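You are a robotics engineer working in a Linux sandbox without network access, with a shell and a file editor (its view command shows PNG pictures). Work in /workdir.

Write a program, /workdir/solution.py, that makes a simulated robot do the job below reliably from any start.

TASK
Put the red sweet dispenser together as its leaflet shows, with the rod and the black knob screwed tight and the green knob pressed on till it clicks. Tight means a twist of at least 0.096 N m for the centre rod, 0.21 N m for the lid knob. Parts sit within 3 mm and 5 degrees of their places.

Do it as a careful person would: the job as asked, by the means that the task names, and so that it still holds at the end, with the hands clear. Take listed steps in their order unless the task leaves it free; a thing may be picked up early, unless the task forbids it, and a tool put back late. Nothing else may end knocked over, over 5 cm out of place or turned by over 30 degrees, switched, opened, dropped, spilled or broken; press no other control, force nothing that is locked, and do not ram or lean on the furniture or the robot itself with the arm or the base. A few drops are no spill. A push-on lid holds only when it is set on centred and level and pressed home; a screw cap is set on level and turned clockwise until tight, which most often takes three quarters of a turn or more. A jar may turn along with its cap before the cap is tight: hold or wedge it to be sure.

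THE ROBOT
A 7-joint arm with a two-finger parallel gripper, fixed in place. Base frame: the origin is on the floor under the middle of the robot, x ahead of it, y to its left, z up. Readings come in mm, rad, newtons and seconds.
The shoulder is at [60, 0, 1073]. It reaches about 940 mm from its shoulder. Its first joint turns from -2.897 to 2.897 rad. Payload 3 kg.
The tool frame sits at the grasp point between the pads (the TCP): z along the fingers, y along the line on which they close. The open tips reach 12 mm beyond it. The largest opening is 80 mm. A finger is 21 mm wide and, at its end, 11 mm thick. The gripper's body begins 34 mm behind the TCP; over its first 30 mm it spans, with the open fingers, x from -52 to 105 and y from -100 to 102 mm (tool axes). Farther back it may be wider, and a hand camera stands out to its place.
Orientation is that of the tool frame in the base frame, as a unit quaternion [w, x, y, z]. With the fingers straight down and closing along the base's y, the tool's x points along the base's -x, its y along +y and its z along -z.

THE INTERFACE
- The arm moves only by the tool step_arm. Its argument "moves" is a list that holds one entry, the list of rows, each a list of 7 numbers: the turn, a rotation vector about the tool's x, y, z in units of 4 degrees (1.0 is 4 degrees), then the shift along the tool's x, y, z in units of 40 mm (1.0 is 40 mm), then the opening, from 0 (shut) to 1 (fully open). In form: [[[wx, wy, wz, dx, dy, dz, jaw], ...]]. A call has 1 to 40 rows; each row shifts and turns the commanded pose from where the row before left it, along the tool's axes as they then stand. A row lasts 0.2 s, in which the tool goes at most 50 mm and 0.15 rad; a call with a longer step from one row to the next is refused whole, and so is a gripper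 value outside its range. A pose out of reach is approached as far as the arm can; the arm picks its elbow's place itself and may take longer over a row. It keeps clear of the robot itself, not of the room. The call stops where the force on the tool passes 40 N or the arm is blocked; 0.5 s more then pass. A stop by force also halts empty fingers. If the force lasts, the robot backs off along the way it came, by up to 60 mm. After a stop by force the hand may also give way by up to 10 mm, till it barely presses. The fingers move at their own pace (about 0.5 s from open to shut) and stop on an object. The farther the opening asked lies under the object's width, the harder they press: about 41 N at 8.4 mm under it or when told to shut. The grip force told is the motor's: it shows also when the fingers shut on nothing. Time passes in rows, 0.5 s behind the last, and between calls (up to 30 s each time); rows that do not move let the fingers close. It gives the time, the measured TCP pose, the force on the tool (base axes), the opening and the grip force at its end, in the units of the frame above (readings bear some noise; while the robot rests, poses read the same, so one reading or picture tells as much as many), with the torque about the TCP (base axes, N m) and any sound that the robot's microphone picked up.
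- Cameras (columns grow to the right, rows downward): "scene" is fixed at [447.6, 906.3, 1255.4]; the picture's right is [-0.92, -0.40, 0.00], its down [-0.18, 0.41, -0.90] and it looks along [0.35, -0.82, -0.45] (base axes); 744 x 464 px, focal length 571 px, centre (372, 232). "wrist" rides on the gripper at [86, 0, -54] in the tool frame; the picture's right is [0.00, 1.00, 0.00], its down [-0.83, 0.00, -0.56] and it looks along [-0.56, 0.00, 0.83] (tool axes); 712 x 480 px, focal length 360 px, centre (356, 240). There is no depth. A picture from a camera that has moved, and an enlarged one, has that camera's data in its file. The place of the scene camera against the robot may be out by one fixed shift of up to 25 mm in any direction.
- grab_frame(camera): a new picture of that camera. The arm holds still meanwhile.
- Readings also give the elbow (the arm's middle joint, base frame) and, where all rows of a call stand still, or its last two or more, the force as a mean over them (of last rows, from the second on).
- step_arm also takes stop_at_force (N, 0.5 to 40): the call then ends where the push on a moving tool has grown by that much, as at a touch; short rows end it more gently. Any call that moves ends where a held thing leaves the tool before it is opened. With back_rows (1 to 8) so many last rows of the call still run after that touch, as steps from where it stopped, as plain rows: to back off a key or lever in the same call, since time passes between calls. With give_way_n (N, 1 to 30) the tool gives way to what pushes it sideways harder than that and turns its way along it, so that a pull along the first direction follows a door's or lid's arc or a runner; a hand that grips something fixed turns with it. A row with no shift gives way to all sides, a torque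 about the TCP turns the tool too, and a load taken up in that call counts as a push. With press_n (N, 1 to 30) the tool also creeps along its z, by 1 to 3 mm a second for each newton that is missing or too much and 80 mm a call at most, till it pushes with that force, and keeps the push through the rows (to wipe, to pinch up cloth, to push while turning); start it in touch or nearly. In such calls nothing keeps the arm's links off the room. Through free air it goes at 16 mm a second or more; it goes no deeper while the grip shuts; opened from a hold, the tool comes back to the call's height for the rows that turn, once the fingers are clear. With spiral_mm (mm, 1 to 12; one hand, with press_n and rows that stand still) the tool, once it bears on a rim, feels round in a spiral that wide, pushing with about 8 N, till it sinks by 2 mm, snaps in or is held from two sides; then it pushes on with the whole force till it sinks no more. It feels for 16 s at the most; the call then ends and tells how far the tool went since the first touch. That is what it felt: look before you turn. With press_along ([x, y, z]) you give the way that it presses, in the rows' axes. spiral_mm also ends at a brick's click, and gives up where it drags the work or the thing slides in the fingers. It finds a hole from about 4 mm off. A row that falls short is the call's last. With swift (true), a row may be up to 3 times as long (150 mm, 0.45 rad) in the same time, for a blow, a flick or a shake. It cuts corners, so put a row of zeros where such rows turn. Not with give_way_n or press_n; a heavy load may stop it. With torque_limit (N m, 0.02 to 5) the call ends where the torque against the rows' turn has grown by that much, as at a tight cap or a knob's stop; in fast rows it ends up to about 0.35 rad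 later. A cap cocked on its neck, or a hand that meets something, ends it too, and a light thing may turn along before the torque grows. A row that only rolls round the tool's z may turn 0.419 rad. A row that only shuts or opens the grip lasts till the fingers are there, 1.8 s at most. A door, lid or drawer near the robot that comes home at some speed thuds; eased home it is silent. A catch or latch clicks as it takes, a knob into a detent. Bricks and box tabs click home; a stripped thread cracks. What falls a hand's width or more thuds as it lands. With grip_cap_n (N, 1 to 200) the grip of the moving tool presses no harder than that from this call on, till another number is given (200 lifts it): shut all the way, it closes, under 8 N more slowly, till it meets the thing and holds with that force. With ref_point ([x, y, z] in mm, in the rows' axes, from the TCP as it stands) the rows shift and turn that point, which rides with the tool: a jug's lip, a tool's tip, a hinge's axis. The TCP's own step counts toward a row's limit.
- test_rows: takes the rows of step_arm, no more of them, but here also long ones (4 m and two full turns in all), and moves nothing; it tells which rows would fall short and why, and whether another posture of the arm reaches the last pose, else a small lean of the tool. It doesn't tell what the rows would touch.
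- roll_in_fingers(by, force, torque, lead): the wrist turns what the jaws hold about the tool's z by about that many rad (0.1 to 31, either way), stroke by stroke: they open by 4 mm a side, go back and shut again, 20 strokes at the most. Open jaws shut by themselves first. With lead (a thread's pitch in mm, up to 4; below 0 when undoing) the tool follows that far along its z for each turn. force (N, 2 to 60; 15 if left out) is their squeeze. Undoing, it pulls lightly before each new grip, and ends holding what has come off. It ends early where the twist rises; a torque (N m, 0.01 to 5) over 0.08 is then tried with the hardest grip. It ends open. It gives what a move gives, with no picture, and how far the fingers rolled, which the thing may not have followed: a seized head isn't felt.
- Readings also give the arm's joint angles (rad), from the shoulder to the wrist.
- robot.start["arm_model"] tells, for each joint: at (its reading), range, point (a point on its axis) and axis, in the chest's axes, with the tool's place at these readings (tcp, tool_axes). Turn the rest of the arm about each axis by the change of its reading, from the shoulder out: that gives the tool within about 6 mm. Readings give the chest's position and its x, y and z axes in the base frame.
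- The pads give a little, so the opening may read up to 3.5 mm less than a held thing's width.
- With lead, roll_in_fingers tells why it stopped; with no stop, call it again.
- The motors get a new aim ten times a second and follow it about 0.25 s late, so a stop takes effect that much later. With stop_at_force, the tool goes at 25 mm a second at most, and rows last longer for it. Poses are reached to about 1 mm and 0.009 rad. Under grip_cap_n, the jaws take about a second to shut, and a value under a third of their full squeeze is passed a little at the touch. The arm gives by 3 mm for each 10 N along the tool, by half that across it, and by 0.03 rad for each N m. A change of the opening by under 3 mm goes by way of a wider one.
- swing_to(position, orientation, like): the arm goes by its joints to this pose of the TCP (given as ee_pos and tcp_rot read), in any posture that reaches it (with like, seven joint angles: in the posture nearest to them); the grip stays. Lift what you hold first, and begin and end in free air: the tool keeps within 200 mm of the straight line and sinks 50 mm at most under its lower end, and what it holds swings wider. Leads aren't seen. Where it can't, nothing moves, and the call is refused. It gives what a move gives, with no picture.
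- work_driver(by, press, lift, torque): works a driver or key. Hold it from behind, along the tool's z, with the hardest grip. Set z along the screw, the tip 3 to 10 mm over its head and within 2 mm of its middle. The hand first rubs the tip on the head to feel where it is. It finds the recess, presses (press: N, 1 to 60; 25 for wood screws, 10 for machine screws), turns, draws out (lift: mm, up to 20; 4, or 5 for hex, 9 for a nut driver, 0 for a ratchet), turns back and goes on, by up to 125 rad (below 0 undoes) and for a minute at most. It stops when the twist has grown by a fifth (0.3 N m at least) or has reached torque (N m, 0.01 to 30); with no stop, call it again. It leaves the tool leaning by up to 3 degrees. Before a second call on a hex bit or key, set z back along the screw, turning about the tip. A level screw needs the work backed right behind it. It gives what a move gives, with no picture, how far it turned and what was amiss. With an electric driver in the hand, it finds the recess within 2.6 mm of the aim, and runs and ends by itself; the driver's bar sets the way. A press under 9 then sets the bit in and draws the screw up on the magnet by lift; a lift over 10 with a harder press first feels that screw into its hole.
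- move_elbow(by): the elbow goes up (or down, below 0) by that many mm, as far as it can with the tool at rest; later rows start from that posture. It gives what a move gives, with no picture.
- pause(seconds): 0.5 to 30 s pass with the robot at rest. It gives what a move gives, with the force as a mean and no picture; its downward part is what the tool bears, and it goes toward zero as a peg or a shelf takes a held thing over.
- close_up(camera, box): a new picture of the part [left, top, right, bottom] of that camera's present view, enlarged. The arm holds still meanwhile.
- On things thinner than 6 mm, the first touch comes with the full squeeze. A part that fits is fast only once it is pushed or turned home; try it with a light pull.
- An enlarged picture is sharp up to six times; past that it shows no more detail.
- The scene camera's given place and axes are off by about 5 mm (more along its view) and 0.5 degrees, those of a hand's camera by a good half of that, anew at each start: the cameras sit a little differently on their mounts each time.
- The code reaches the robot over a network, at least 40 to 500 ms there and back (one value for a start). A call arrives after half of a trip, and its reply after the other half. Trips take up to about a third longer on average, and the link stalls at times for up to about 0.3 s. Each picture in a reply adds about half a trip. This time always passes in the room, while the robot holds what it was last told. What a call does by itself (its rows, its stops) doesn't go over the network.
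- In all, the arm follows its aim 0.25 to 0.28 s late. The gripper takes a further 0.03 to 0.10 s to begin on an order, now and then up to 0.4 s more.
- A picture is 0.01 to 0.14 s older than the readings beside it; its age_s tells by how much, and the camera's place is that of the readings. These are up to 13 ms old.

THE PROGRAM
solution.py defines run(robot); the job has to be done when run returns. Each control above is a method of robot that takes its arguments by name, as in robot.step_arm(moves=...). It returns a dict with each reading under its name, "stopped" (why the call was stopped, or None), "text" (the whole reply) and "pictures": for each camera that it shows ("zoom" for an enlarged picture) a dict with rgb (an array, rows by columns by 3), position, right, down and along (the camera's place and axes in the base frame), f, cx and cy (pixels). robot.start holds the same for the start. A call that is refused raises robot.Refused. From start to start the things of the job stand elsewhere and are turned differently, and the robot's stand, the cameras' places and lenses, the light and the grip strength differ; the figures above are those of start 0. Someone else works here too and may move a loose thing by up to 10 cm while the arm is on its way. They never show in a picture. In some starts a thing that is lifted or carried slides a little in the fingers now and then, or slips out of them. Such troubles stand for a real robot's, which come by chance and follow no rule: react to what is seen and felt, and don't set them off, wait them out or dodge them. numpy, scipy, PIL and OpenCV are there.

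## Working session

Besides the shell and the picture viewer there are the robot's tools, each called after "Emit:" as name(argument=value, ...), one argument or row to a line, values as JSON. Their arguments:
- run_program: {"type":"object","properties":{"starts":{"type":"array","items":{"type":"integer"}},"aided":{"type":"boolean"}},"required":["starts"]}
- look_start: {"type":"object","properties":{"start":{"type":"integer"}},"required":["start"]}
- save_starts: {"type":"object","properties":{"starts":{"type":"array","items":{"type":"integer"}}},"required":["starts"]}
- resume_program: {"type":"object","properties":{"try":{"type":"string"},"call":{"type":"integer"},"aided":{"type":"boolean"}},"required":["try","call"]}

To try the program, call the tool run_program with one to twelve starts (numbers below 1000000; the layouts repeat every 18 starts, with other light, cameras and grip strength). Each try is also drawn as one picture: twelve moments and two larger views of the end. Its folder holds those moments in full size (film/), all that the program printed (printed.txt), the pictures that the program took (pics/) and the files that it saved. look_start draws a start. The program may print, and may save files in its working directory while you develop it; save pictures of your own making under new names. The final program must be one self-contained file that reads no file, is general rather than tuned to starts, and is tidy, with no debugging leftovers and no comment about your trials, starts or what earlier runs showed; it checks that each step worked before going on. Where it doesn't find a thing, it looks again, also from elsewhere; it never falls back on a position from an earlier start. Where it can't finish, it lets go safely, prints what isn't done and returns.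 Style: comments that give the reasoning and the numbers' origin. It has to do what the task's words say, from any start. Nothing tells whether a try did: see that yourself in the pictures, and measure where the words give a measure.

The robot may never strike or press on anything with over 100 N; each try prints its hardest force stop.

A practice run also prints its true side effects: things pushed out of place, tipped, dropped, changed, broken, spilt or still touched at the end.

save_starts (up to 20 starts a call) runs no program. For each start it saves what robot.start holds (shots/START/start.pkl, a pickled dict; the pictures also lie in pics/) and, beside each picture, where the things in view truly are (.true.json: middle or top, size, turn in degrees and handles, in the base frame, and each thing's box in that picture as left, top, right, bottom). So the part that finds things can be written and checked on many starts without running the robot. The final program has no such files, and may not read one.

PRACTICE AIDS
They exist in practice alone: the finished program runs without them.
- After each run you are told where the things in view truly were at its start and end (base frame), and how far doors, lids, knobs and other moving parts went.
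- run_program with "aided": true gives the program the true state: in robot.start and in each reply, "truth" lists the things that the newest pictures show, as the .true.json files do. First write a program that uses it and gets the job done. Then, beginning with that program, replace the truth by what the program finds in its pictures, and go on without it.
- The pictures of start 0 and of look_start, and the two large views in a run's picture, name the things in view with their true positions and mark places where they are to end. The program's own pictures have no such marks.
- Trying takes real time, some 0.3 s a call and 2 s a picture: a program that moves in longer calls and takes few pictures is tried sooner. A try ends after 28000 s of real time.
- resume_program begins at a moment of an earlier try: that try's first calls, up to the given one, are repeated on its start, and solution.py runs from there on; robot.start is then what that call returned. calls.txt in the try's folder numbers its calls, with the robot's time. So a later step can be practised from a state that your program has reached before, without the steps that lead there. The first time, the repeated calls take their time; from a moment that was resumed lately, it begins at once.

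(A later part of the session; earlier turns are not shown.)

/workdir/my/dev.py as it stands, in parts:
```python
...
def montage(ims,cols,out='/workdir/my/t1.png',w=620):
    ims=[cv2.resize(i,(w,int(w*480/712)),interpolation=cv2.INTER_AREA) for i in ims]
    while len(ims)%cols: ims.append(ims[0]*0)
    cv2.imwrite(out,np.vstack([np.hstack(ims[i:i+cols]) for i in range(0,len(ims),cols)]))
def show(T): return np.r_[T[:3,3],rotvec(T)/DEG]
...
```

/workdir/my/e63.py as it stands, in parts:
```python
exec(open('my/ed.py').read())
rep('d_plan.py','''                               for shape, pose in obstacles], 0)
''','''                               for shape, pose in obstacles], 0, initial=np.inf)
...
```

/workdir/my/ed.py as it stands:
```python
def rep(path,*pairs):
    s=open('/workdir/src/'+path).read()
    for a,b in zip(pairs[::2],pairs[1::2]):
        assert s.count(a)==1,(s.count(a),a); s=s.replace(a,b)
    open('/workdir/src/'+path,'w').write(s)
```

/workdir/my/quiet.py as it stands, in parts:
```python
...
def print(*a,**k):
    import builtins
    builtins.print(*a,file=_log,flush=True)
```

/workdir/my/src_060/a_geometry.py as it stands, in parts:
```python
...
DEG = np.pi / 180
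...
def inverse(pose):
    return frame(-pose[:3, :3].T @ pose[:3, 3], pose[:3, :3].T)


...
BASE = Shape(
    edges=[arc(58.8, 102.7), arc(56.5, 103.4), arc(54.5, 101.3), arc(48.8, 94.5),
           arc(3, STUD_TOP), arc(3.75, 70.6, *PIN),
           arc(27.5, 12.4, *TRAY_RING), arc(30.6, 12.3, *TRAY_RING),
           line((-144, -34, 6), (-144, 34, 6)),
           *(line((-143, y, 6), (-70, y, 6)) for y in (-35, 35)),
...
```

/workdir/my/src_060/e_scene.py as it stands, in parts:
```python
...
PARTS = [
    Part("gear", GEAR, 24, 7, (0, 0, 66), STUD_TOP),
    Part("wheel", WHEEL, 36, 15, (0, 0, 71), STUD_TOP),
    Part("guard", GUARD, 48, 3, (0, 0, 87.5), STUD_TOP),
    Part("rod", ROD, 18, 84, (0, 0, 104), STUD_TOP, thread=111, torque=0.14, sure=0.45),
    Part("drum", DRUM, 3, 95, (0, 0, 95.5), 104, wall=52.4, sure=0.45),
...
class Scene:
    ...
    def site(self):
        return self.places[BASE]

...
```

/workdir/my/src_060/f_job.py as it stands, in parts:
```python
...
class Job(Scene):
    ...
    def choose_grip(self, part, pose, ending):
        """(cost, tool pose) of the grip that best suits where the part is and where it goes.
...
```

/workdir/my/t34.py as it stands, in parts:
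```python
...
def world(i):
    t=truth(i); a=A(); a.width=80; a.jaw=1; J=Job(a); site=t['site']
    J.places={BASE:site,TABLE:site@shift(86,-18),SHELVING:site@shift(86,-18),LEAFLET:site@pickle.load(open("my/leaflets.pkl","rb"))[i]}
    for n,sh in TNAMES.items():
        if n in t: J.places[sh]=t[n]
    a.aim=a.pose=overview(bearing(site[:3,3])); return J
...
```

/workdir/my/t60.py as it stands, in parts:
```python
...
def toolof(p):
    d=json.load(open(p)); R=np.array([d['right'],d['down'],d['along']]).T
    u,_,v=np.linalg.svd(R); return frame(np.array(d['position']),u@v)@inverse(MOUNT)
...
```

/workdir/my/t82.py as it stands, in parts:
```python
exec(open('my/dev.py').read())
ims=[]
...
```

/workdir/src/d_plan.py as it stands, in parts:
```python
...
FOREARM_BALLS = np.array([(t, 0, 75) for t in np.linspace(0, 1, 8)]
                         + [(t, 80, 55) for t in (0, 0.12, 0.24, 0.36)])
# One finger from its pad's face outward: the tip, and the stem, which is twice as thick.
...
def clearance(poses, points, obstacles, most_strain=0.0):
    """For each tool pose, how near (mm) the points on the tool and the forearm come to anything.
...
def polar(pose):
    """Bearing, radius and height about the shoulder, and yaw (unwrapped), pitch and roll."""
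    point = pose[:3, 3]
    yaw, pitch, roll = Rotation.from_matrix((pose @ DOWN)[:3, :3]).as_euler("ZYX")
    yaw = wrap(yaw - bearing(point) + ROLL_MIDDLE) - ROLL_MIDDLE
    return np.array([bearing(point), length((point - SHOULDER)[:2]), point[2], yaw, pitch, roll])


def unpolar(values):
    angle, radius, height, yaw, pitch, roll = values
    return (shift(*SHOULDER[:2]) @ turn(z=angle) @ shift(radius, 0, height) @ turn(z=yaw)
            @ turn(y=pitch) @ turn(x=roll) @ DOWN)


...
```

Emit:
run_program(
  starts=[170,171,172,173,174,175,176,177,178,179,183,184],
  aided=false,
)

```text
start 170: the program ran to its end; ended at 860 s after 314 calls; force stops 0; side effects: none; picture: runs/060_start170/film.png
truly, at the start (base frame, mm): drive gear middle [429.0, 242.0, 750.0], turned 55.0 degrees; portion wheel middle [113.0, 646.0, 753.0], turned 58.0 degrees; guard plate middle [198.0, 495.0, 747.0], turned 170.0 degrees; dispenser drum middle [260.0, 767.0, 795.0], turned -161.0 degrees; dispenser lid middle [306.0, 604.0, 752.0], turned -45.0 degrees; catch cup middle [489.0, 159.0, 757.0], turned -64.0 degrees; centre rod middle [593.0, 253.0, 816.0], turned -45.0 degrees; lid knob middle [619.0, 361.0, 750.0], turned 10.0 degrees; turning knob middle [701.0, 336.0, 752.0], turned 45.0 degrees; dispenser base middle [363.0, 407.0, 795.0], turned -45.0 degrees; peg board middle [552.0, 294.0, 754.0], turned -45.0 degrees; dispenser leaflet middle [578.0, 616.0, 873.0], turned -43.0 degrees
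truly, at the end (base frame, mm): drive gear middle [373.0, 452.0, 816.0], turned 81.0 degrees; portion wheel middle [373.0, 452.0, 824.0], turned 16.0 degrees; guard plate middle [364.0, 443.0, 835.0], turned -45.0 degrees; dispenser drum middle [373.0, 452.0, 891.0], turned -177.0 degrees; dispenser lid middle [374.0, 452.0, 952.0], turned -70.0 degrees; catch cup middle [296.0, 373.0, 765.0], turned -29.0 degrees; centre rod middle [373.0, 452.0, 908.0], turned 76.0 degrees; lid knob middle [373.0, 452.0, 974.0], turned -164.0 degrees; turning knob middle [440.0, 385.0, 812.0], turned 150.0 degrees; dispenser base middle [362.0, 407.0, 795.0], turned -45.0 degrees; peg board middle [552.0, 294.0, 754.0], turned -45.0 degrees
The dispenser is put together.

start 171: the program ran to its end; ended at 863 s after 311 calls; force stops 0; side effects: none; picture: runs/060_start171/film.png
truly, at the start (base frame, mm): drive gear middle [535.0, -133.0, 750.0], turned 11.0 degrees; portion wheel middle [463.0, 399.0, 753.0], turned -38.0 degrees; guard plate middle [452.0, 246.0, 747.0], turned -82.0 degrees; dispenser drum middle [762.0, 428.0, 795.0], turned 81.0 degrees; dispenser lid middle [656.0, 283.0, 752.0], turned -93.0 degrees; catch cup middle [433.0, -96.0, 757.0], turned -123.0 degrees; centre rod middle [633.0, -213.0, 816.0], turned -90.0 degrees; lid knob middle [552.0, -231.0, 750.0], turned 24.0 degrees; turning knob middle [706.0, -166.0, 752.0], turned 64.0 degrees; dispenser base middle [544.0, 81.0, 795.0], turned -90.0 degrees; peg board middle [633.0, -155.0, 754.0], turned -90.0 degrees
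truly, at the end (base frame, mm): drive gear middle [582.0, 105.0, 816.0], turned 41.0 degrees; portion wheel middle [582.0, 105.0, 824.0], turned -68.0 degrees; guard plate middle [570.0, 105.0, 835.0], turned -90.0 degrees; dispenser drum middle [583.0, 105.0, 891.0], turned 31.0 degrees; dispenser lid middle [583.0, 106.0, 952.0], turned -113.0 degrees; catch cup middle [474.0, 106.0, 765.0], turned -103.0 degrees; centre rod middle [583.0, 105.0, 908.0], turned 38.0 degrees; lid knob middle [583.0, 105.0, 974.0], turned -52.0 degrees; turning knob middle [583.0, 11.0, 812.0], turned 102.0 degrees; dispenser base middle [544.0, 81.0, 795.0], turned -90.0 degrees; peg board middle [633.0, -155.0, 754.0], turned -90.0 degrees
The dispenser is put together.

start 172: the program ran to its end; ended at 795 s after 315 calls; force stops 0; side effects: none; picture: runs/060_start172/film.png
truly, at the start (base frame, mm): drive gear middle [491.0, 299.0, 750.0], turned -52.0 degrees; portion wheel middle [233.0, 724.0, 753.0], turned 160.0 degrees; guard plate middle [252.0, 540.0, 747.0], turned 40.0 degrees; dispenser drum middle [345.0, 835.0, 795.0], turned -37.0 degrees; dispenser lid middle [357.0, 644.0, 752.0], turned -45.0 degrees; catch cup middle [538.0, 194.0, 757.0], turned 55.0 degrees; centre rod middle [666.0, 304.0, 816.0], turned -54.0 degrees; lid knob middle [626.0, 169.0, 750.0], turned -139.0 degrees; turning knob middle [479.0, 148.0, 752.0], turned 113.0 degrees; dispenser base middle [398.0, 442.0, 795.0], turned -45.0 degrees; dispenser leaflet middle [603.0, 656.0, 873.0], turned -46.0 degrees; peg board middle [633.0, 351.0, 754.0], turned -54.0 degrees
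truly, at the end (base frame, mm): drive gear middle [408.0, 487.0, 816.0], turned -47.0 degrees; portion wheel middle [408.0, 487.0, 824.0], turned 134.0 degrees; guard plate middle [400.0, 478.0, 835.0], turned -45.0 degrees; dispenser drum middle [409.0, 486.0, 891.0], turned -81.0 degrees; dispenser lid middle [409.0, 487.0, 952.0], turned -70.0 degrees; catch cup middle [331.0, 408.0, 765.0], turned 90.0 degrees; centre rod middle [409.0, 487.0, 908.0], turned 67.0 degrees; lid knob middle [409.0, 487.0, 974.0], turned 116.0 degrees; turning knob middle [475.0, 420.0, 812.0], turned -132.0 degrees; dispenser base middle [398.0, 442.0, 795.0], turned -45.0 degrees
The dispenser is put together.

start 173: the program ran to its end; ended at 841 s after 350 calls; force stops 0; side effects: none; picture: runs/060_start173/film.png
truly, at the start (base frame, mm): drive gear middle [430.0, 307.0, 750.0], turned 12.0 degrees; portion wheel middle [53.0, 629.0, 753.0], turned 172.0 degrees; guard plate middle [113.0, 494.0, 747.0], turned -25.0 degrees; dispenser drum middle [152.0, 732.0, 795.0], turned -40.0 degrees; dispenser lid middle [275.0, 641.0, 752.0], turned -46.0 degrees; catch cup middle [503.0, 111.0, 757.0], turned -44.0 degrees; centre rod middle [664.0, 357.0, 816.0], turned -20.0 degrees; lid knob middle [464.0, 515.0, 750.0], turned -117.0 degrees; turning knob middle [518.0, 474.0, 752.0], turned -63.0 degrees; dispenser base middle [327.0, 442.0, 795.0], turned -45.0 degrees
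truly, at the end (base frame, mm): drive gear middle [338.0, 487.0, 816.0], turned 48.0 degrees; portion wheel middle [338.0, 487.0, 824.0], turned 167.0 degrees; guard plate middle [329.0, 478.0, 835.0], turned -45.0 degrees; dispenser drum middle [338.0, 486.0, 891.0], turned -66.0 degrees; dispenser lid middle [338.0, 487.0, 952.0], turned -51.0 degrees; catch cup middle [260.0, 409.0, 765.0], turned 1.0 degrees; centre rod middle [338.0, 487.0, 908.0], turned 107.0 degrees; lid knob middle [338.0, 487.0, 974.0], turned 176.0 degrees; turning knob middle [404.0, 420.0, 812.0], turned -58.0 degrees; dispenser base middle [327.0, 442.0, 795.0], turned -45.0 degrees
Setback with the gear: it isn't where it was.
The dispenser is put together.

start 174: the program ran to its end; ended at 938 s after 364 calls; force stops 0; side effects: none; picture: runs/060_start174/film.png
truly, at the start (base frame, mm): drive gear middle [488.0, 376.0, 750.0], turned 55.0 degrees; portion wheel middle [46.0, 669.0, 753.0], turned 125.0 degrees; guard plate middle [160.0, 568.0, 747.0], turned -163.0 degrees; dispenser drum middle [187.0, 822.0, 795.0], turned -56.0 degrees; dispenser lid middle [282.0, 719.0, 752.0], turned -44.0 degrees; catch cup middle [543.0, 282.0, 757.0], turned 149.0 degrees; centre rod middle [635.0, 384.0, 816.0], turned -41.0 degrees; lid knob middle [470.0, 202.0, 750.0], turned -96.0 degrees; turning knob middle [240.0, 377.0, 752.0], turned -117.0 degrees; dispenser base middle [327.0, 513.0, 795.0], turned -45.0 degrees
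truly, at the end (base frame, mm): portion wheel middle [338.0, 557.0, 824.0], turned 100.0 degrees; guard plate middle [330.0, 549.0, 835.0], turned -45.0 degrees; dispenser drum middle [338.0, 557.0, 891.0], turned -121.0 degrees; dispenser lid middle [337.0, 558.0, 952.0], turned -130.0 degrees; catch cup middle [261.0, 479.0, 765.0], turned -116.0 degrees; centre rod middle [338.0, 557.0, 908.0], turned 96.0 degrees; lid knob middle [338.0, 557.0, 974.0], turned 155.0 degrees; turning knob middle [404.0, 491.0, 812.0], turned -146.0 degrees; dispenser base middle [327.0, 513.0, 795.0], turned -45.0 degrees
Setback with the black knob: it isn't where it was.
Setback with the black knob: it can't be gripped as its seat needs.
The dispenser is put together.

start 175: the program ran to its end; ended at 834 s after 344 calls; force stops 0; side effects: none; picture: runs/060_start175/film.png
truly, at the start (base frame, mm): drive gear middle [461.0, 367.0, 750.0], turned -135.0 degrees; portion wheel middle [104.0, 682.0, 753.0], turned -121.0 degrees; guard plate middle [215.0, 623.0, 747.0], turned -40.0 degrees; dispenser drum middle [233.0, 853.0, 795.0], turned 144.0 degrees; dispenser lid middle [300.0, 708.0, 752.0], turned -41.0 degrees; catch cup middle [530.0, 160.0, 757.0], turned 15.0 degrees; centre rod middle [654.0, 309.0, 816.0], turned -55.0 degrees; lid knob middle [635.0, 417.0, 750.0], turned -180.0 degrees; turning knob middle [307.0, 386.0, 752.0], turned -142.0 degrees; dispenser base middle [398.0, 513.0, 795.0], turned -45.0 degrees; peg board middle [620.0, 357.0, 754.0], turned -55.0 degrees; dispenser leaflet middle [609.0, 726.0, 873.0], turned -46.0 degrees
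truly, at the end (base frame, mm): portion wheel middle [409.0, 557.0, 824.0], turned -156.0 degrees; guard plate middle [400.0, 548.0, 835.0], turned -45.0 degrees; dispenser drum middle [408.0, 557.0, 891.0], turned 111.0 degrees; dispenser lid middle [408.0, 557.0, 952.0], turned -53.0 degrees; catch cup middle [330.0, 480.0, 765.0], turned 50.0 degrees; centre rod middle [409.0, 557.0, 908.0], turned 57.0 degrees; lid knob middle [409.0, 557.0, 974.0], turned -10.0 degrees; turning knob middle [475.0, 491.0, 812.0], turned -67.0 degrees; dispenser base middle [398.0, 513.0, 795.0], turned -45.0 degrees
Setback with the lid: it slipped out of the fingers.
Setback with the lid: it slipped out of the fingers.
The dispenser is put together.

start 176: the program ran to its end; ended at 1034 s after 340 calls; force stops 0; side effects: none; picture: runs/060_start176/film.png
truly, at the start (base frame, mm): drive gear middle [600.0, -141.0, 750.0], turned 33.0 degrees; portion wheel middle [571.0, 358.0, 753.0], turned -177.0 degrees; guard plate middle [609.0, 202.0, 747.0], turned 60.0 degrees; dispenser drum middle [808.0, 353.0, 795.0], turned 101.0 degrees; dispenser lid middle [763.0, 200.0, 752.0], turned -86.0 degrees; catch cup middle [649.0, -246.0, 757.0], turned -103.0 degrees; centre rod middle [743.0, -288.0, 816.0], turned -85.0 degrees; lid knob middle [793.0, 77.0, 750.0], turned 47.0 degrees; turning knob middle [824.0, -230.0, 752.0], turned 71.0 degrees
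truly, at the end (base frame, mm): portion wheel middle [683.0, 55.0, 824.0], turned 153.0 degrees; guard plate middle [671.0, 55.0, 835.0], turned -90.0 degrees; dispenser drum middle [683.0, 55.0, 891.0], turned 41.0 degrees; dispenser lid middle [684.0, 55.0, 952.0], turned -116.0 degrees; catch cup middle [573.0, 55.0, 765.0], turned -73.0 degrees; centre rod middle [683.0, 55.0, 908.0], turned 32.0 degrees; lid knob middle [683.0, 55.0, 974.0], turned -160.0 degrees; turning knob middle [683.0, -39.0, 812.0], turned -179.0 degrees; dispenser base middle [644.0, 31.0, 795.0], turned -90.0 degrees
Setback with the guard: it isn't where it was.
The dispenser is put together.

start 177: the program ran to its end; ended at 876 s after 337 calls; force stops 0; side effects: none; picture: runs/060_start177/film.png
truly, at the start (base frame, mm): drive gear middle [405.0, 225.0, 750.0], turned 107.0 degrees; portion wheel middle [-15.0, 694.0, 753.0], turned -39.0 degrees; guard plate middle [118.0, 607.0, 747.0], turned 112.0 degrees; dispenser drum middle [88.0, 808.0, 795.0], turned 154.0 degrees; dispenser lid middle [206.0, 715.0, 752.0], turned -51.0 degrees; catch cup middle [290.0, 304.0, 757.0], turned 57.0 degrees; centre rod middle [533.0, 370.0, 816.0], turned -59.0 degrees; lid knob middle [555.0, 336.0, 756.0], turned -45.0 degrees; turning knob middle [465.0, 495.0, 764.0], turned 148.0 degrees; dispenser base middle [257.0, 513.0, 795.0], turned -45.0 degrees; peg board middle [503.0, 419.0, 754.0], turned -59.0 degrees; dispenser leaflet middle [436.0, 753.0, 873.0], turned -42.0 degrees
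truly, at the end (base frame, mm): drive gear middle [267.0, 557.0, 816.0], turned 141.0 degrees; portion wheel middle [268.0, 557.0, 824.0], turned -53.0 degrees; guard plate middle [259.0, 548.0, 835.0], turned -45.0 degrees; dispenser drum middle [267.0, 558.0, 891.0], turned 120.0 degrees; dispenser lid middle [267.0, 558.0, 952.0], turned -155.0 degrees; catch cup middle [189.0, 479.0, 765.0], turned 52.0 degrees; centre rod middle [267.0, 557.0, 908.0], turned 64.0 degrees; lid knob middle [267.0, 557.0, 974.0], turned 134.0 degrees; turning knob middle [334.0, 491.0, 812.0], turned 173.0 degrees; dispenser base middle [257.0, 513.0, 795.0], turned -45.0 degrees; peg board middle [502.0, 419.0, 754.0], turned -59.0 degrees
Setback with the black knob: it can't be gripped as its seat needs.
The dispenser is put together.

start 178: the program ran to its end; ended at 895 s after 346 calls; force stops 0; side effects: none; picture: runs/060_start178/film.png
truly, at the start (base frame, mm): drive gear middle [438.0, 429.0, 750.0], turned -28.0 degrees; portion wheel middle [-27.0, 757.0, 753.0], turned -70.0 degrees; guard plate middle [149.0, 630.0, 747.0], turned -159.0 degrees; dispenser drum middle [122.0, 817.0, 795.0], turned -34.0 degrees; dispenser lid middle [251.0, 750.0, 752.0], turned -45.0 degrees; catch cup middle [484.0, 336.0, 757.0], turned -28.0 degrees; centre rod middle [578.0, 459.0, 816.0], turned -45.0 degrees; lid knob middle [564.0, 412.0, 756.0], turned 58.0 degrees; turning knob middle [301.0, 329.0, 752.0], turned -63.0 degrees; dispenser base middle [292.0, 548.0, 795.0], turned -45.0 degrees
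truly, at the end (base frame, mm): portion wheel middle [303.0, 593.0, 824.0], turned -66.0 degrees; guard plate middle [295.0, 585.0, 835.0], turned -45.0 degrees; dispenser drum middle [303.0, 593.0, 891.0], turned -79.0 degrees; dispenser lid middle [303.0, 593.0, 952.0], turned -140.0 degrees; catch cup middle [225.0, 515.0, 765.0], turned -13.0 degrees; centre rod middle [303.0, 593.0, 908.0], turned 78.0 degrees; lid knob middle [303.0, 593.0, 974.0], turned -68.0 degrees; turning knob middle [369.0, 526.0, 812.0], turned -78.0 degrees; dispenser base middle [292.0, 548.0, 795.0], turned -45.0 degrees
Setback with the black knob: it can't be gripped as its seat needs.
The dispenser is put together.

start 179: the program ran to its end; ended at 995 s after 346 calls; force stops 0; side effects: none; picture: runs/060_start179/film.png
truly, at the start (base frame, mm): drive gear middle [213.0, -408.0, 750.0], turned 102.0 degrees; portion wheel middle [713.0, 46.0, 753.0], turned 48.0 degrees; guard plate middle [624.0, -28.0, 747.0], turned -63.0 degrees; dispenser drum middle [807.0, -95.0, 795.0], turned 63.0 degrees; dispenser lid middle [715.0, -216.0, 752.0], turned -135.0 degrees; catch cup middle [417.0, -512.0, 757.0], turned 67.0 degrees; centre rod middle [283.0, -514.0, 816.0], turned -125.0 degrees; lid knob middle [396.0, -181.0, 750.0], turned -26.0 degrees; turning knob middle [344.0, -582.0, 752.0], turned 56.0 degrees; dispenser base middle [513.0, -257.0, 795.0], turned -135.0 degrees; peg board middle [317.0, -466.0, 754.0], turned -125.0 degrees; dispenser leaflet middle [736.0, -450.0, 873.0], turned -136.0 degrees
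truly, at the end (base frame, mm): drive gear middle [558.0, -268.0, 816.0], turned 148.0 degrees; portion wheel middle [557.0, -267.0, 824.0], turned 33.0 degrees; guard plate middle [549.0, -259.0, 835.0], turned -135.0 degrees; dispenser drum middle [558.0, -268.0, 891.0], turned 27.0 degrees; dispenser lid middle [557.0, -268.0, 952.0], turned -150.0 degrees; catch cup middle [480.0, -189.0, 765.0], turned 85.0 degrees; centre rod middle [557.0, -267.0, 908.0], turned 75.0 degrees; lid knob middle [557.0, -267.0, 974.0], turned 118.0 degrees; turning knob middle [491.0, -334.0, 812.0], turned -128.0 degrees; dispenser base middle [513.0, -257.0, 795.0], turned -135.0 degrees; peg board middle [316.0, -466.0, 754.0], turned -126.0 degrees
Setback with the drum: it isn't where it was.
Setback with the cup: the held thing left the tool; the commanded pose is now the measured one.
The dispenser is put together.

start 183: the program ran to its end; ended at 1145 s after 484 calls; force stops 0; side effects: none; picture: runs/060_start183/film.png
truly, at the start (base frame, mm): drive gear middle [314.0, -445.0, 750.0], turned 68.0 degrees; portion wheel middle [625.0, -34.0, 753.0], turned 7.0 degrees; guard plate middle [540.0, -131.0, 747.0], turned 138.0 degrees; dispenser drum middle [834.0, -241.0, 795.0], turned -126.0 degrees; dispenser lid middle [641.0, -220.0, 752.0], turned -46.0 degrees; catch cup middle [217.0, -506.0, 757.0], turned 70.0 degrees; centre rod middle [396.0, -644.0, 816.0], turned -134.0 degrees; lid knob middle [304.0, -575.0, 750.0], turned -160.0 degrees; turning knob middle [325.0, -703.0, 752.0], turned -88.0 degrees; dispenser base middle [477.0, -363.0, 795.0], turned -135.0 degrees
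truly, at the end (base frame, mm): drive gear middle [522.0, -373.0, 816.0], turned 85.0 degrees; portion wheel middle [522.0, -373.0, 824.0], turned -32.0 degrees; guard plate middle [513.0, -364.0, 835.0], turned -133.0 degrees; dispenser drum middle [523.0, -373.0, 891.0], turned -148.0 degrees; dispenser lid middle [523.0, -373.0, 952.0], turned -65.0 degrees; catch cup middle [444.0, -297.0, 765.0], turned 92.0 degrees; centre rod middle [522.0, -373.0, 908.0], turned -30.0 degrees; lid knob middle [522.0, -373.0, 974.0], turned 84.0 degrees; turning knob middle [456.0, -440.0, 812.0], turned 69.0 degrees; dispenser base middle [478.0, -363.0, 795.0], turned -135.0 degrees
Setback with the drum: it slipped out of the fingers.
Setback with the drum: it isn't where it was.
Setback with the black knob: the held thing left the tool; the commanded pose is now the measured one.
Setback with the black knob: the hand didn't get down to it (stopped in row 13: the arm was blocked (forearm on something outside); the commanded pose is now the measured one).
Setback with the black knob: the hand didn't get down to it (stopped in row 14: the arm was blocked (forearm on something outside); the commanded pose is now the measured one).
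Setback with the black knob: the hand didn't get down to it (stopped in row 14: the arm was blocked (forearm on something outside); the commanded pose is now the measured one).
Setback with the black knob: the hand didn't get down to it (stopped in row 12: the arm was blocked (forearm on something outside); the commanded pose is now the measured one).
Setback with the cup: it doesn't go in.
The dispenser is put together.

start 184: the program ran to its end; ended at 907 s after 347 calls; force stops 0; side effects: none; picture: runs/060_start184/film.png
truly, at the start (base frame, mm): drive gear middle [626.0, 84.0, 750.0], turned 20.0 degrees; portion wheel middle [280.0, 399.0, 753.0], turned 20.0 degrees; guard plate middle [387.0, 285.0, 747.0], turned -132.0 degrees; dispenser drum middle [373.0, 528.0, 795.0], turned -85.0 degrees; dispenser lid middle [477.0, 399.0, 752.0], turned 137.0 degrees; catch cup middle [705.0, -64.0, 757.0], turned -91.0 degrees; centre rod middle [781.0, 114.0, 816.0], turned -48.0 degrees; lid knob middle [537.0, 47.0, 750.0], turned 122.0 degrees; turning knob middle [867.0, 31.0, 752.0], turned -17.0 degrees; dispenser base middle [504.0, 194.0, 795.0], turned -45.0 degrees; dispenser leaflet middle [715.0, 411.0, 873.0], turned -45.0 degrees
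truly, at the end (base frame, mm): drive gear middle [511.0, 236.0, 816.0], turned -62.0 degrees; portion wheel middle [511.0, 235.0, 824.0], turned -24.0 degrees; guard plate middle [501.0, 229.0, 835.0], turned -55.0 degrees; dispenser drum middle [511.0, 236.0, 891.0], turned -113.0 degrees; dispenser lid middle [511.0, 236.0, 952.0], turned 86.0 degrees; catch cup middle [424.0, 169.0, 765.0], turned -33.0 degrees; centre rod middle [511.0, 236.0, 908.0], turned 57.0 degrees; lid knob middle [511.0, 236.0, 974.0], turned -106.0 degrees; turning knob middle [568.0, 162.0, 812.0], turned 140.0 degrees; dispenser base middle [494.0, 194.0, 795.0], turned -52.0 degrees; dispenser leaflet middle [715.0, 411.0, 873.0], turned -45.0 degrees
The dispenser is put together.
```

```bash
cd /workdir; export OMP_NUM_THREADS=1 OPENBLAS_NUM_THREADS=1; ls runs/060_start183/film runs/060_start184/film | tr '\n' ' '; cat > my/t65.py <<'EOF'
exec(open('my/t60.py').read().split("if __name__=='__main__':\n    J,tool")[0])
import re
for st,lay,lo in ((183,3,0),(184,4,0)):
    J=world(lay); J.fitted=PARTS[:6]
    calls=[l.split() for l in open('runs/060_start%d/calls.txt'%st)]
    calls=[c for c in calls if c[-1] in('close_up','grab_frame')]
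    fs=sorted(glob.glob('runs/060_start%d/pics/*.json'%st)); fs=[f for f in fs if not os.path.basename(f).startswith('000')]
    print(st,len(calls),len(fs),show(J.site))
    for c,f in zip(calls,fs):
        t=toolof(f)
        if t[2,3]<850 and float(c[1])>480: print(c[0],c[1],os.path.basename(f),polar(t)/(DEG,1,1,DEG,DEG,DEG),show(inverse(J.site)@t)[:3].round())
EOF
python3 my/t65.py; grep -n "^SHELVING" -B3 -A4 src/a_geometry.py; python3 - <<'EOF'
exec(open('my/dev.py').read())
fs=sorted(glob.glob('runs/060_start183/film/*.png'))[6:11]+sorted(glob.glob('runs/060_start184/film/*.png'))[7:11]
ims=[]
for f in fs:
    im=cv2.imread(f); cv2.putText(im,f[14:17]+' '+os.path.basename(f),(10,30),0,.8,(0,255,255),2); ims.append(im)
montage(ims,3,w=560)
EOF
```

```text
runs/060_start183/film: 00_0s.png 01_33s.png 02_89s.png 03_127s.png 04_165s.png 05_210s.png 06_264s.png 07_421s.png 08_535s.png 09_732s.png 10_965s.png 11_1145s.png  runs/060_start184/film: 00_0s.png 01_32s.png 02_55s.png 03_110s.png 04_143s.png 05_186s.png 06_232s.png 07_289s.png 08_361s.png 09_536s.png 10_672s.png 11_907s.png 183 110 110 [ 521.55 -374.31  740.      0.      0.    -45.  ]
181 486.6 213_zoom.json [-11.68 747.46 848.11   1.76   0.06   0.06] [ 34. 349. 108.]
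205 543.6 239_zoom.json [-20.65 621.95 813.06   0.67  -0.24   0.21] [-24. 195.  73.]
209 550.1 243_zoom.json [-20.68 621.77 763.1    0.62   0.13   0.09] [-24. 194.  23.]
232 589.6 267_zoom.json [-66.93 624.43 805.09  -3.03   0.2    0.06] [ -12. -295.   65.]
236 596.1 272_zoom.json [-66.85 624.13 754.92  -3.09   0.18   0.06] [ -12. -294.   15.]
248 617.5 284_zoom.json [-58.24 618.44 805.25 -21.61   0.03   0.09] [  11. -203.   65.]
260 638.7 297_zoom.json [-58.33 619.42 804.8   58.25   0.14   0.35] [  12. -205.   65.]
271 659.4 309_zoom.json [-58.31 619.09 804.66  88.47  -0.1   -0.22] [  11. -204.   65.]
282 680.1 320_zoom.json [ -58.28  619.05  804.86 -101.76   -0.04   -0.24] [  11. -204.   65.]
294 700.5 333_zoom.json [-58.34 619.02 806.27 -51.57   5.09   0.04] [  11. -204.   66.]
298 706.5 337_zoom.json [-58.38 619.2  756.81 -51.71   4.99   0.26] [  11. -205.   17.]
330 843.4 371_zoom.json [-69.26 750.94 809.36 -40.86 -24.74   0.1 ] [  94. -370.   69.]
334 849.2 375_zoom.json [-69.38 750.76 760.73 -40.85 -25.     0.2 ] [  93. -372.   21.]
359 900.0 401_zoom.json [-72.67 529.62 820.26   2.53 -15.03   0.11] [-122. -308.   80.]
363 906.2 405_zoom.json [-72.71 530.   770.65   2.58 -15.02   0.14] [-122. -308.   31.]
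369 920.2 412_zoom.json [-37.62 479.04 800.83  -6.19 -15.01  -0.01] [-116.   -0.   61.]
371 922.4 414_zoom.json [-37.69 478.42 800.76  -6.21 -14.67   0.4 ] [-117.   -1.   61.]
377 930.6 420_zoom.json [-37.93 483.24 791.78  -5.98 -14.68   0.39] [-111.   -2.   52.]
391 965.5 435_zoom.json [-37.67 479.4  802.18  -6.17 -14.86   0.16] [-116.   -1.   62.]
397 973.7 441_zoom.json [-37.76 482.51 792.98  -6.09 -14.86   0.16] [-112.   -1.   53.]
411 1007.8 455_zoom.json [-37.7  479.61 801.71  -6.04 -14.52   0.18] [-115.   -1.   62.]
419 1018.9 464_zoom.json [-37.75 482.63 792.62  -5.96 -14.53   0.17] [-112.   -1.   53.]
424 1034.8 469_zoom.json [-22.65 616.22 800.44 -47.5  -14.43   0.16] [-21. 173.  60.]
438 1056.3 483_zoom.json [-22.47 614.98 820.47 -47.63 -14.98   0.07] [-23. 174.  80.]
442 1062.8 487_zoom.json [-22.64 615.93 770.69 -47.48 -14.93   0.06] [-21. 173.  31.]
448 1080.0 494_zoom.json [-37.68 481.85 799.9   -6.22 -14.81   1.06] [-113.   -0.   60.]
450 1082.1 496_zoom.json [-37.67 479.54 800.95  -6.03 -14.73   0.31] [-115.   -1.   61.]
456 1090.6 502_zoom.json [-37.87 484.32 791.87  -5.82 -14.74   0.33] [-110.   -2.   52.]
470 1125.0 516_zoom.json [-37.84 480.13 801.09  -5.68 -14.57  -0.09] [-115.   -2.   61.]
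481 1140.7 528_wrist.json [-37.81 485.58 829.79  -5.77 -14.57  -0.01] [-109.   -1.   90.]
184 74 74 [515.31 238.55 740.     0.     0.    45.  ]
183 504.8 216_zoom.json [ 64.14 616.89 846.73  -4.15   0.18   0.01] [ 92. 356. 107.]
211 562.7 246_zoom.json [ 43.72 578.78 813.05  26.09   4.89   0.05] [ 88. 140.  73.]
215 569.3 251_zoom.json [ 43.73 577.56 763.19  26.42   4.87   0.02] [ 87. 140.  23.]
238 611.5 275_zoom.json [  5.75 480.91 803.91  34.31  -0.14  -0.14] [-118. -151.   64.]
242 617.9 279_zoom.json [  5.67 480.12 753.32  34.41  -0.15  -0.13] [-119. -151.   13.]
292 797.8 332_zoom.json [  2.23 807.8  808.82 -32.27 -24.94  -0.02] [ 102. -395.   69.]
296 804.2 336_zoom.json [  2.2  808.86 759.05 -32.28 -24.96  -0.01] [ 103. -396.   19.]
302 822.8 343_zoom.json [ 17.64 533.59 848.78 109.6  -25.6   -0.32] [-17. -92. 109.]
319 852.8 360_zoom.json [ -5.58 648.74 819.32 -24.39 -14.83   0.12] [ -79. -348.   79.]
323 859.2 364_zoom.json [ -5.68 648.42 768.85 -24.36 -15.2    0.25] [ -80. -348.   29.]
333 881.6 375_zoom.json [ 24.92 397.23 799.67   2.53 -15.21  -0.24] [-118.   17.   60.]
344 897.1 386_wrist.json [ 25.06 402.94 826.61   2.41 -15.23  -0.22] [-112.   16.   87.]
244-TABLE_FRONT = Shape(edges=[line((-300, -413, 0), (-300, 413, 0))])
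245-TABLE_SIDES = Shape(edges=[line((-300, y, 0), (300, y, 0)) for y in (-413, 413)])
246-TABLE = Shape(boxes=[((-300, -413, -40), (300, 413, 0))])
247:SHELVING = Shape(boxes=[((-177, -900, 28), (320, -421, 65)), ((-179, -900, 28), (-167, -421, 143)),
248-                        ((-119, -900, 348), (320, -421, 465)), ((305, -900, 0), (500, 900, 900))])
249-
250-# The leaflet is an A3 card that leans back from its lower edge; its stand fills the room behind.
251-LEAFLET_LEAN = 30 * DEG
```

View /workdir/my/t1.png

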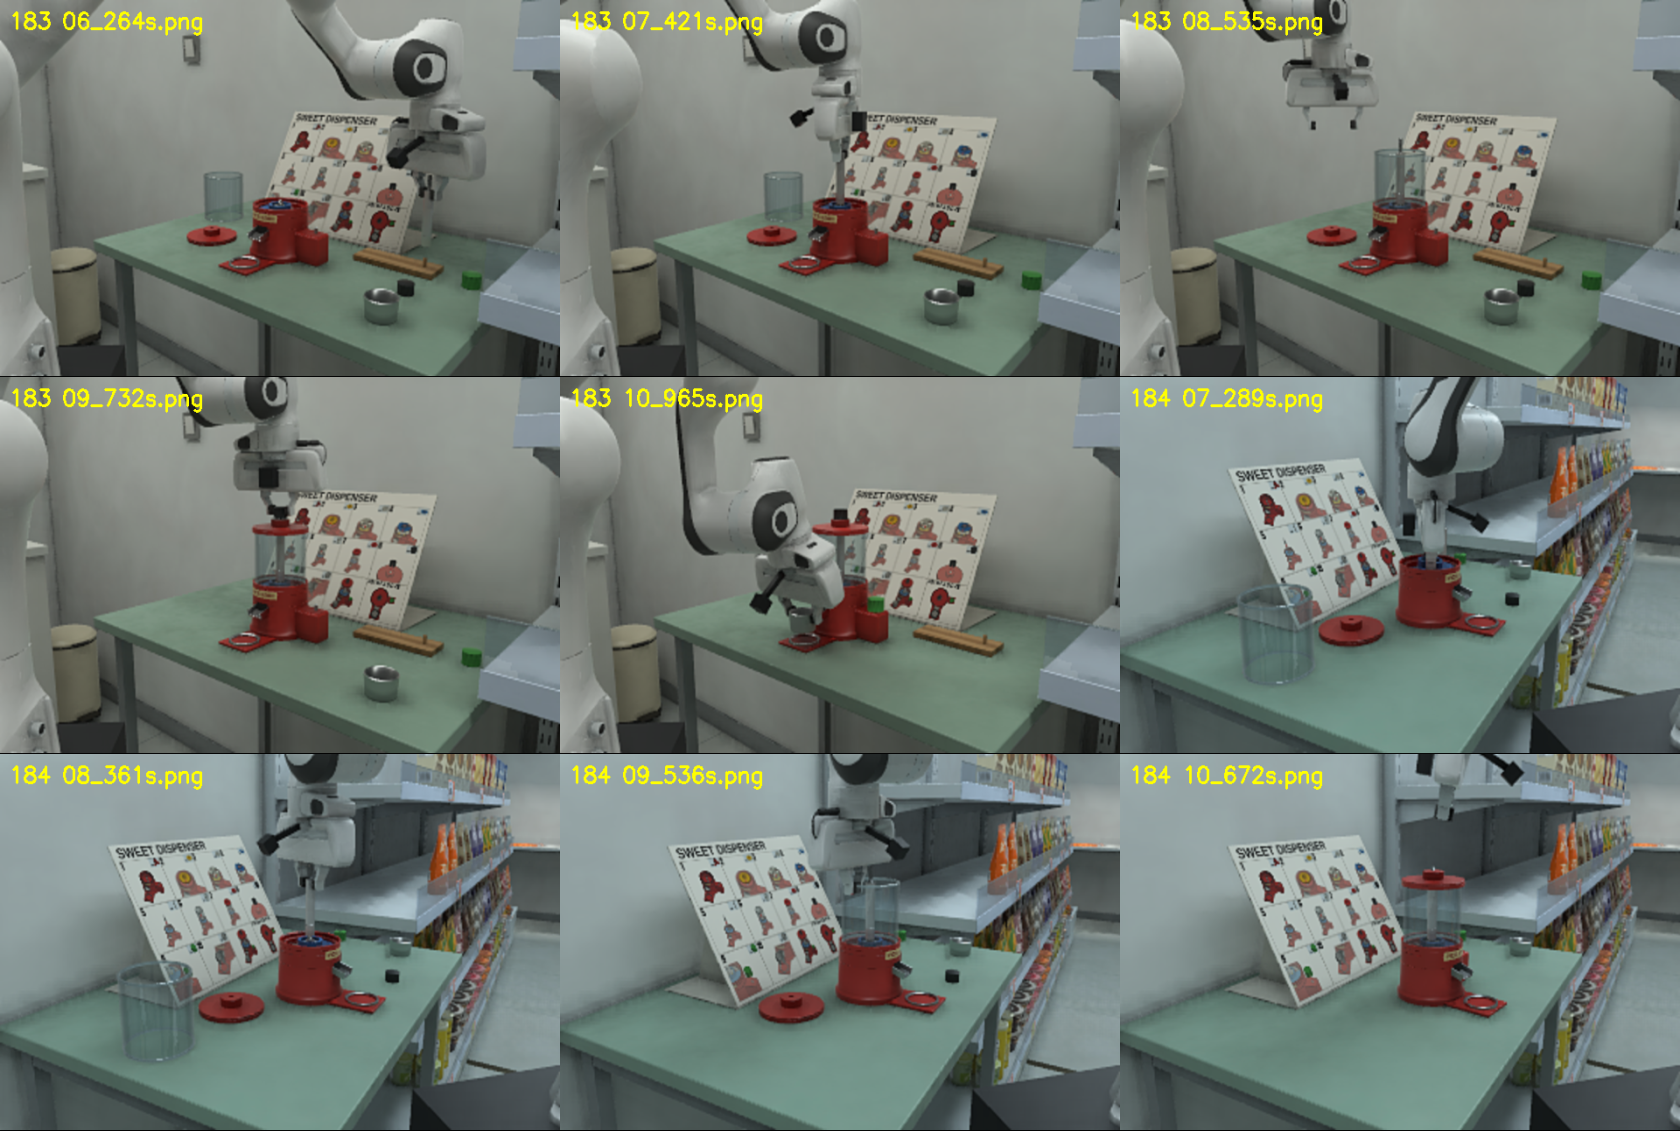

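```bash
cd /workdir; export OMP_NUM_THREADS=1 OPENBLAS_NUM_THREADS=1; cat > my/t66.py <<'EOF'
exec(open('my/t34.py').read().split("if __name__")[0]); import pickle
pt=np.array([[0,0,-150,0.]])
def fa(lay,p):
    J=world(lay); obs=[(BASE,J.site)]+[(q.shape,J.site@q.seat) for q in PARTS[:6]]
    return clearance([unpolar(np.array(p)*(DEG,1,1,DEG,DEG,DEG))],pt,obs)[0].round(1)
print('183 blocked',[fa(3,(-58.3,619,z,-21,0,0)) for z in (755,760,765)],'passed',fa(3,(-58.38,619.2,756.8,-51.7,5,0)),'184',fa(4,(5.67,480.1,753.3,34.4,0,0)))
B0=FOREARM_BALLS.copy()
for extra in (0,14):
    FOREARM_BALLS=B0.copy(); FOREARM_BALLS[8:,2]+=extra
    for i in range(18):
        J=world(i); J.fitted=PARTS[:6]
        for p in PARTS[:6]: J.places.pop(p.shape,None)
        out=[]
        for p in PARTS[6:]:
            if p.shape in J.places:
                c,t=J.choose_grip(p,J.places[p.shape],J.best_seating); out.append('%.1f/%s'%(c,t is not None and round(polar(t)[4]/DEG))); J.places.pop(p.shape)
            J.fitted=J.fitted+[p]
        print(extra,i,*out,end=' | ',flush=True)
    print()
EOF
timeout 100 python3 my/t66.py
```

```text
183 blocked [7.4, 8.6, 10.2] passed 13.8 184 27.6
0 0 inf/False 1.5/-25 0.6/-15 | 0 1 inf/False 1.4/-25 0.6/-15 | 0 2 0.6/0 3.3/50 0.9/-15 | 0 3 0.6/0 1.6/-25 0.7/-15 | 0 4 0.7/0 1.8/-25 0.9/-15 | 0 5 0.7/0 1.9/-25 1.0/-15 | 0 6 inf/False inf/False 0.9/-20 | 0 7 0.6/0 1.4/-25 0.7/-15 | 0 8 0.6/0 1.7/-20 0.7/-15 | 0 9 0.8/0 1.6/-25 0.7/-15 | 0 10 1.6/-5 1.6/-20 0.6/-15 | 0 11 inf/False 1.8/-25 0.8/-20 | 0 12 0.6/0 1.6/-25 1.0/-15 | 0 13 1.0/0 1.5/-20 0.7/-15 | 0 14 inf/False 1.6/-25 0.6/-15 | 0 15 1.4/0 1.6/-25 1.3/-20 | 0 16 0.6/0 1.5/-25 1.0/-15 | 0 17 0.6/0 2.7/-15 0.8/-20 | 
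14 0 inf/False 1.5/-25 0.6/-15 | 14 1 inf/False 1.4/-25 0.6/-15 | 
```

```bash
cd /workdir; export OMP_NUM_THREADS=1 OPENBLAS_NUM_THREADS=1
python3 - <<'EOF'
exec(open('my/ed.py').read())
rep('d_plan.py','[(t, 80, 55) for t in (0, 0.12, 0.24, 0.36)]','[(t, 80, 69) for t in (0, 0.12, 0.24, 0.36)]')
EOF
python3 my/strip.py solution.py; python3 -c "import solution"; diff my/final_060.py solution.py; cp solution.py my/final_061.py
sed -i 's/for extra in (0,14)/for extra in (0,)/; s/for i in range(18)/for i in (2,3,4,5,7,10,13,15,17,9,6)/' my/t66.py; timeout 65 python3 my/t66.py
```

```text
821c821
<                          + [(t, 80, 55) for t in (0, 0.12, 0.24, 0.36)])
---
>                          + [(t, 80, 69) for t in (0, 0.12, 0.24, 0.36)])
183 blocked [-6.6, -5.4, -3.8] passed -0.2 184 13.6
0 2 0.6/0 3.3/50 0.9/-15 | 0 3 0.6/0 1.6/-25 0.7/-15 | 0 4 0.8/0 1.8/-25 0.9/-15 | 0 5 0.7/0 1.9/-25 1.0/-15 | 0 7 0.6/0 1.4/-25 0.7/-15 | 0 10 1.6/-5 1.6/-20 0.6/-15 | 0 13 1.0/0 1.5/-20 0.7/-15 | 0 15 1.4/0 1.6/-25 1.3/-20 | 0 17 0.6/0 2.7/-15 0.8/-20 | 0 9 0.8/0 1.6/-25 0.7/-15 | 0 6 inf/False inf/False 0.9/-20 | 
```

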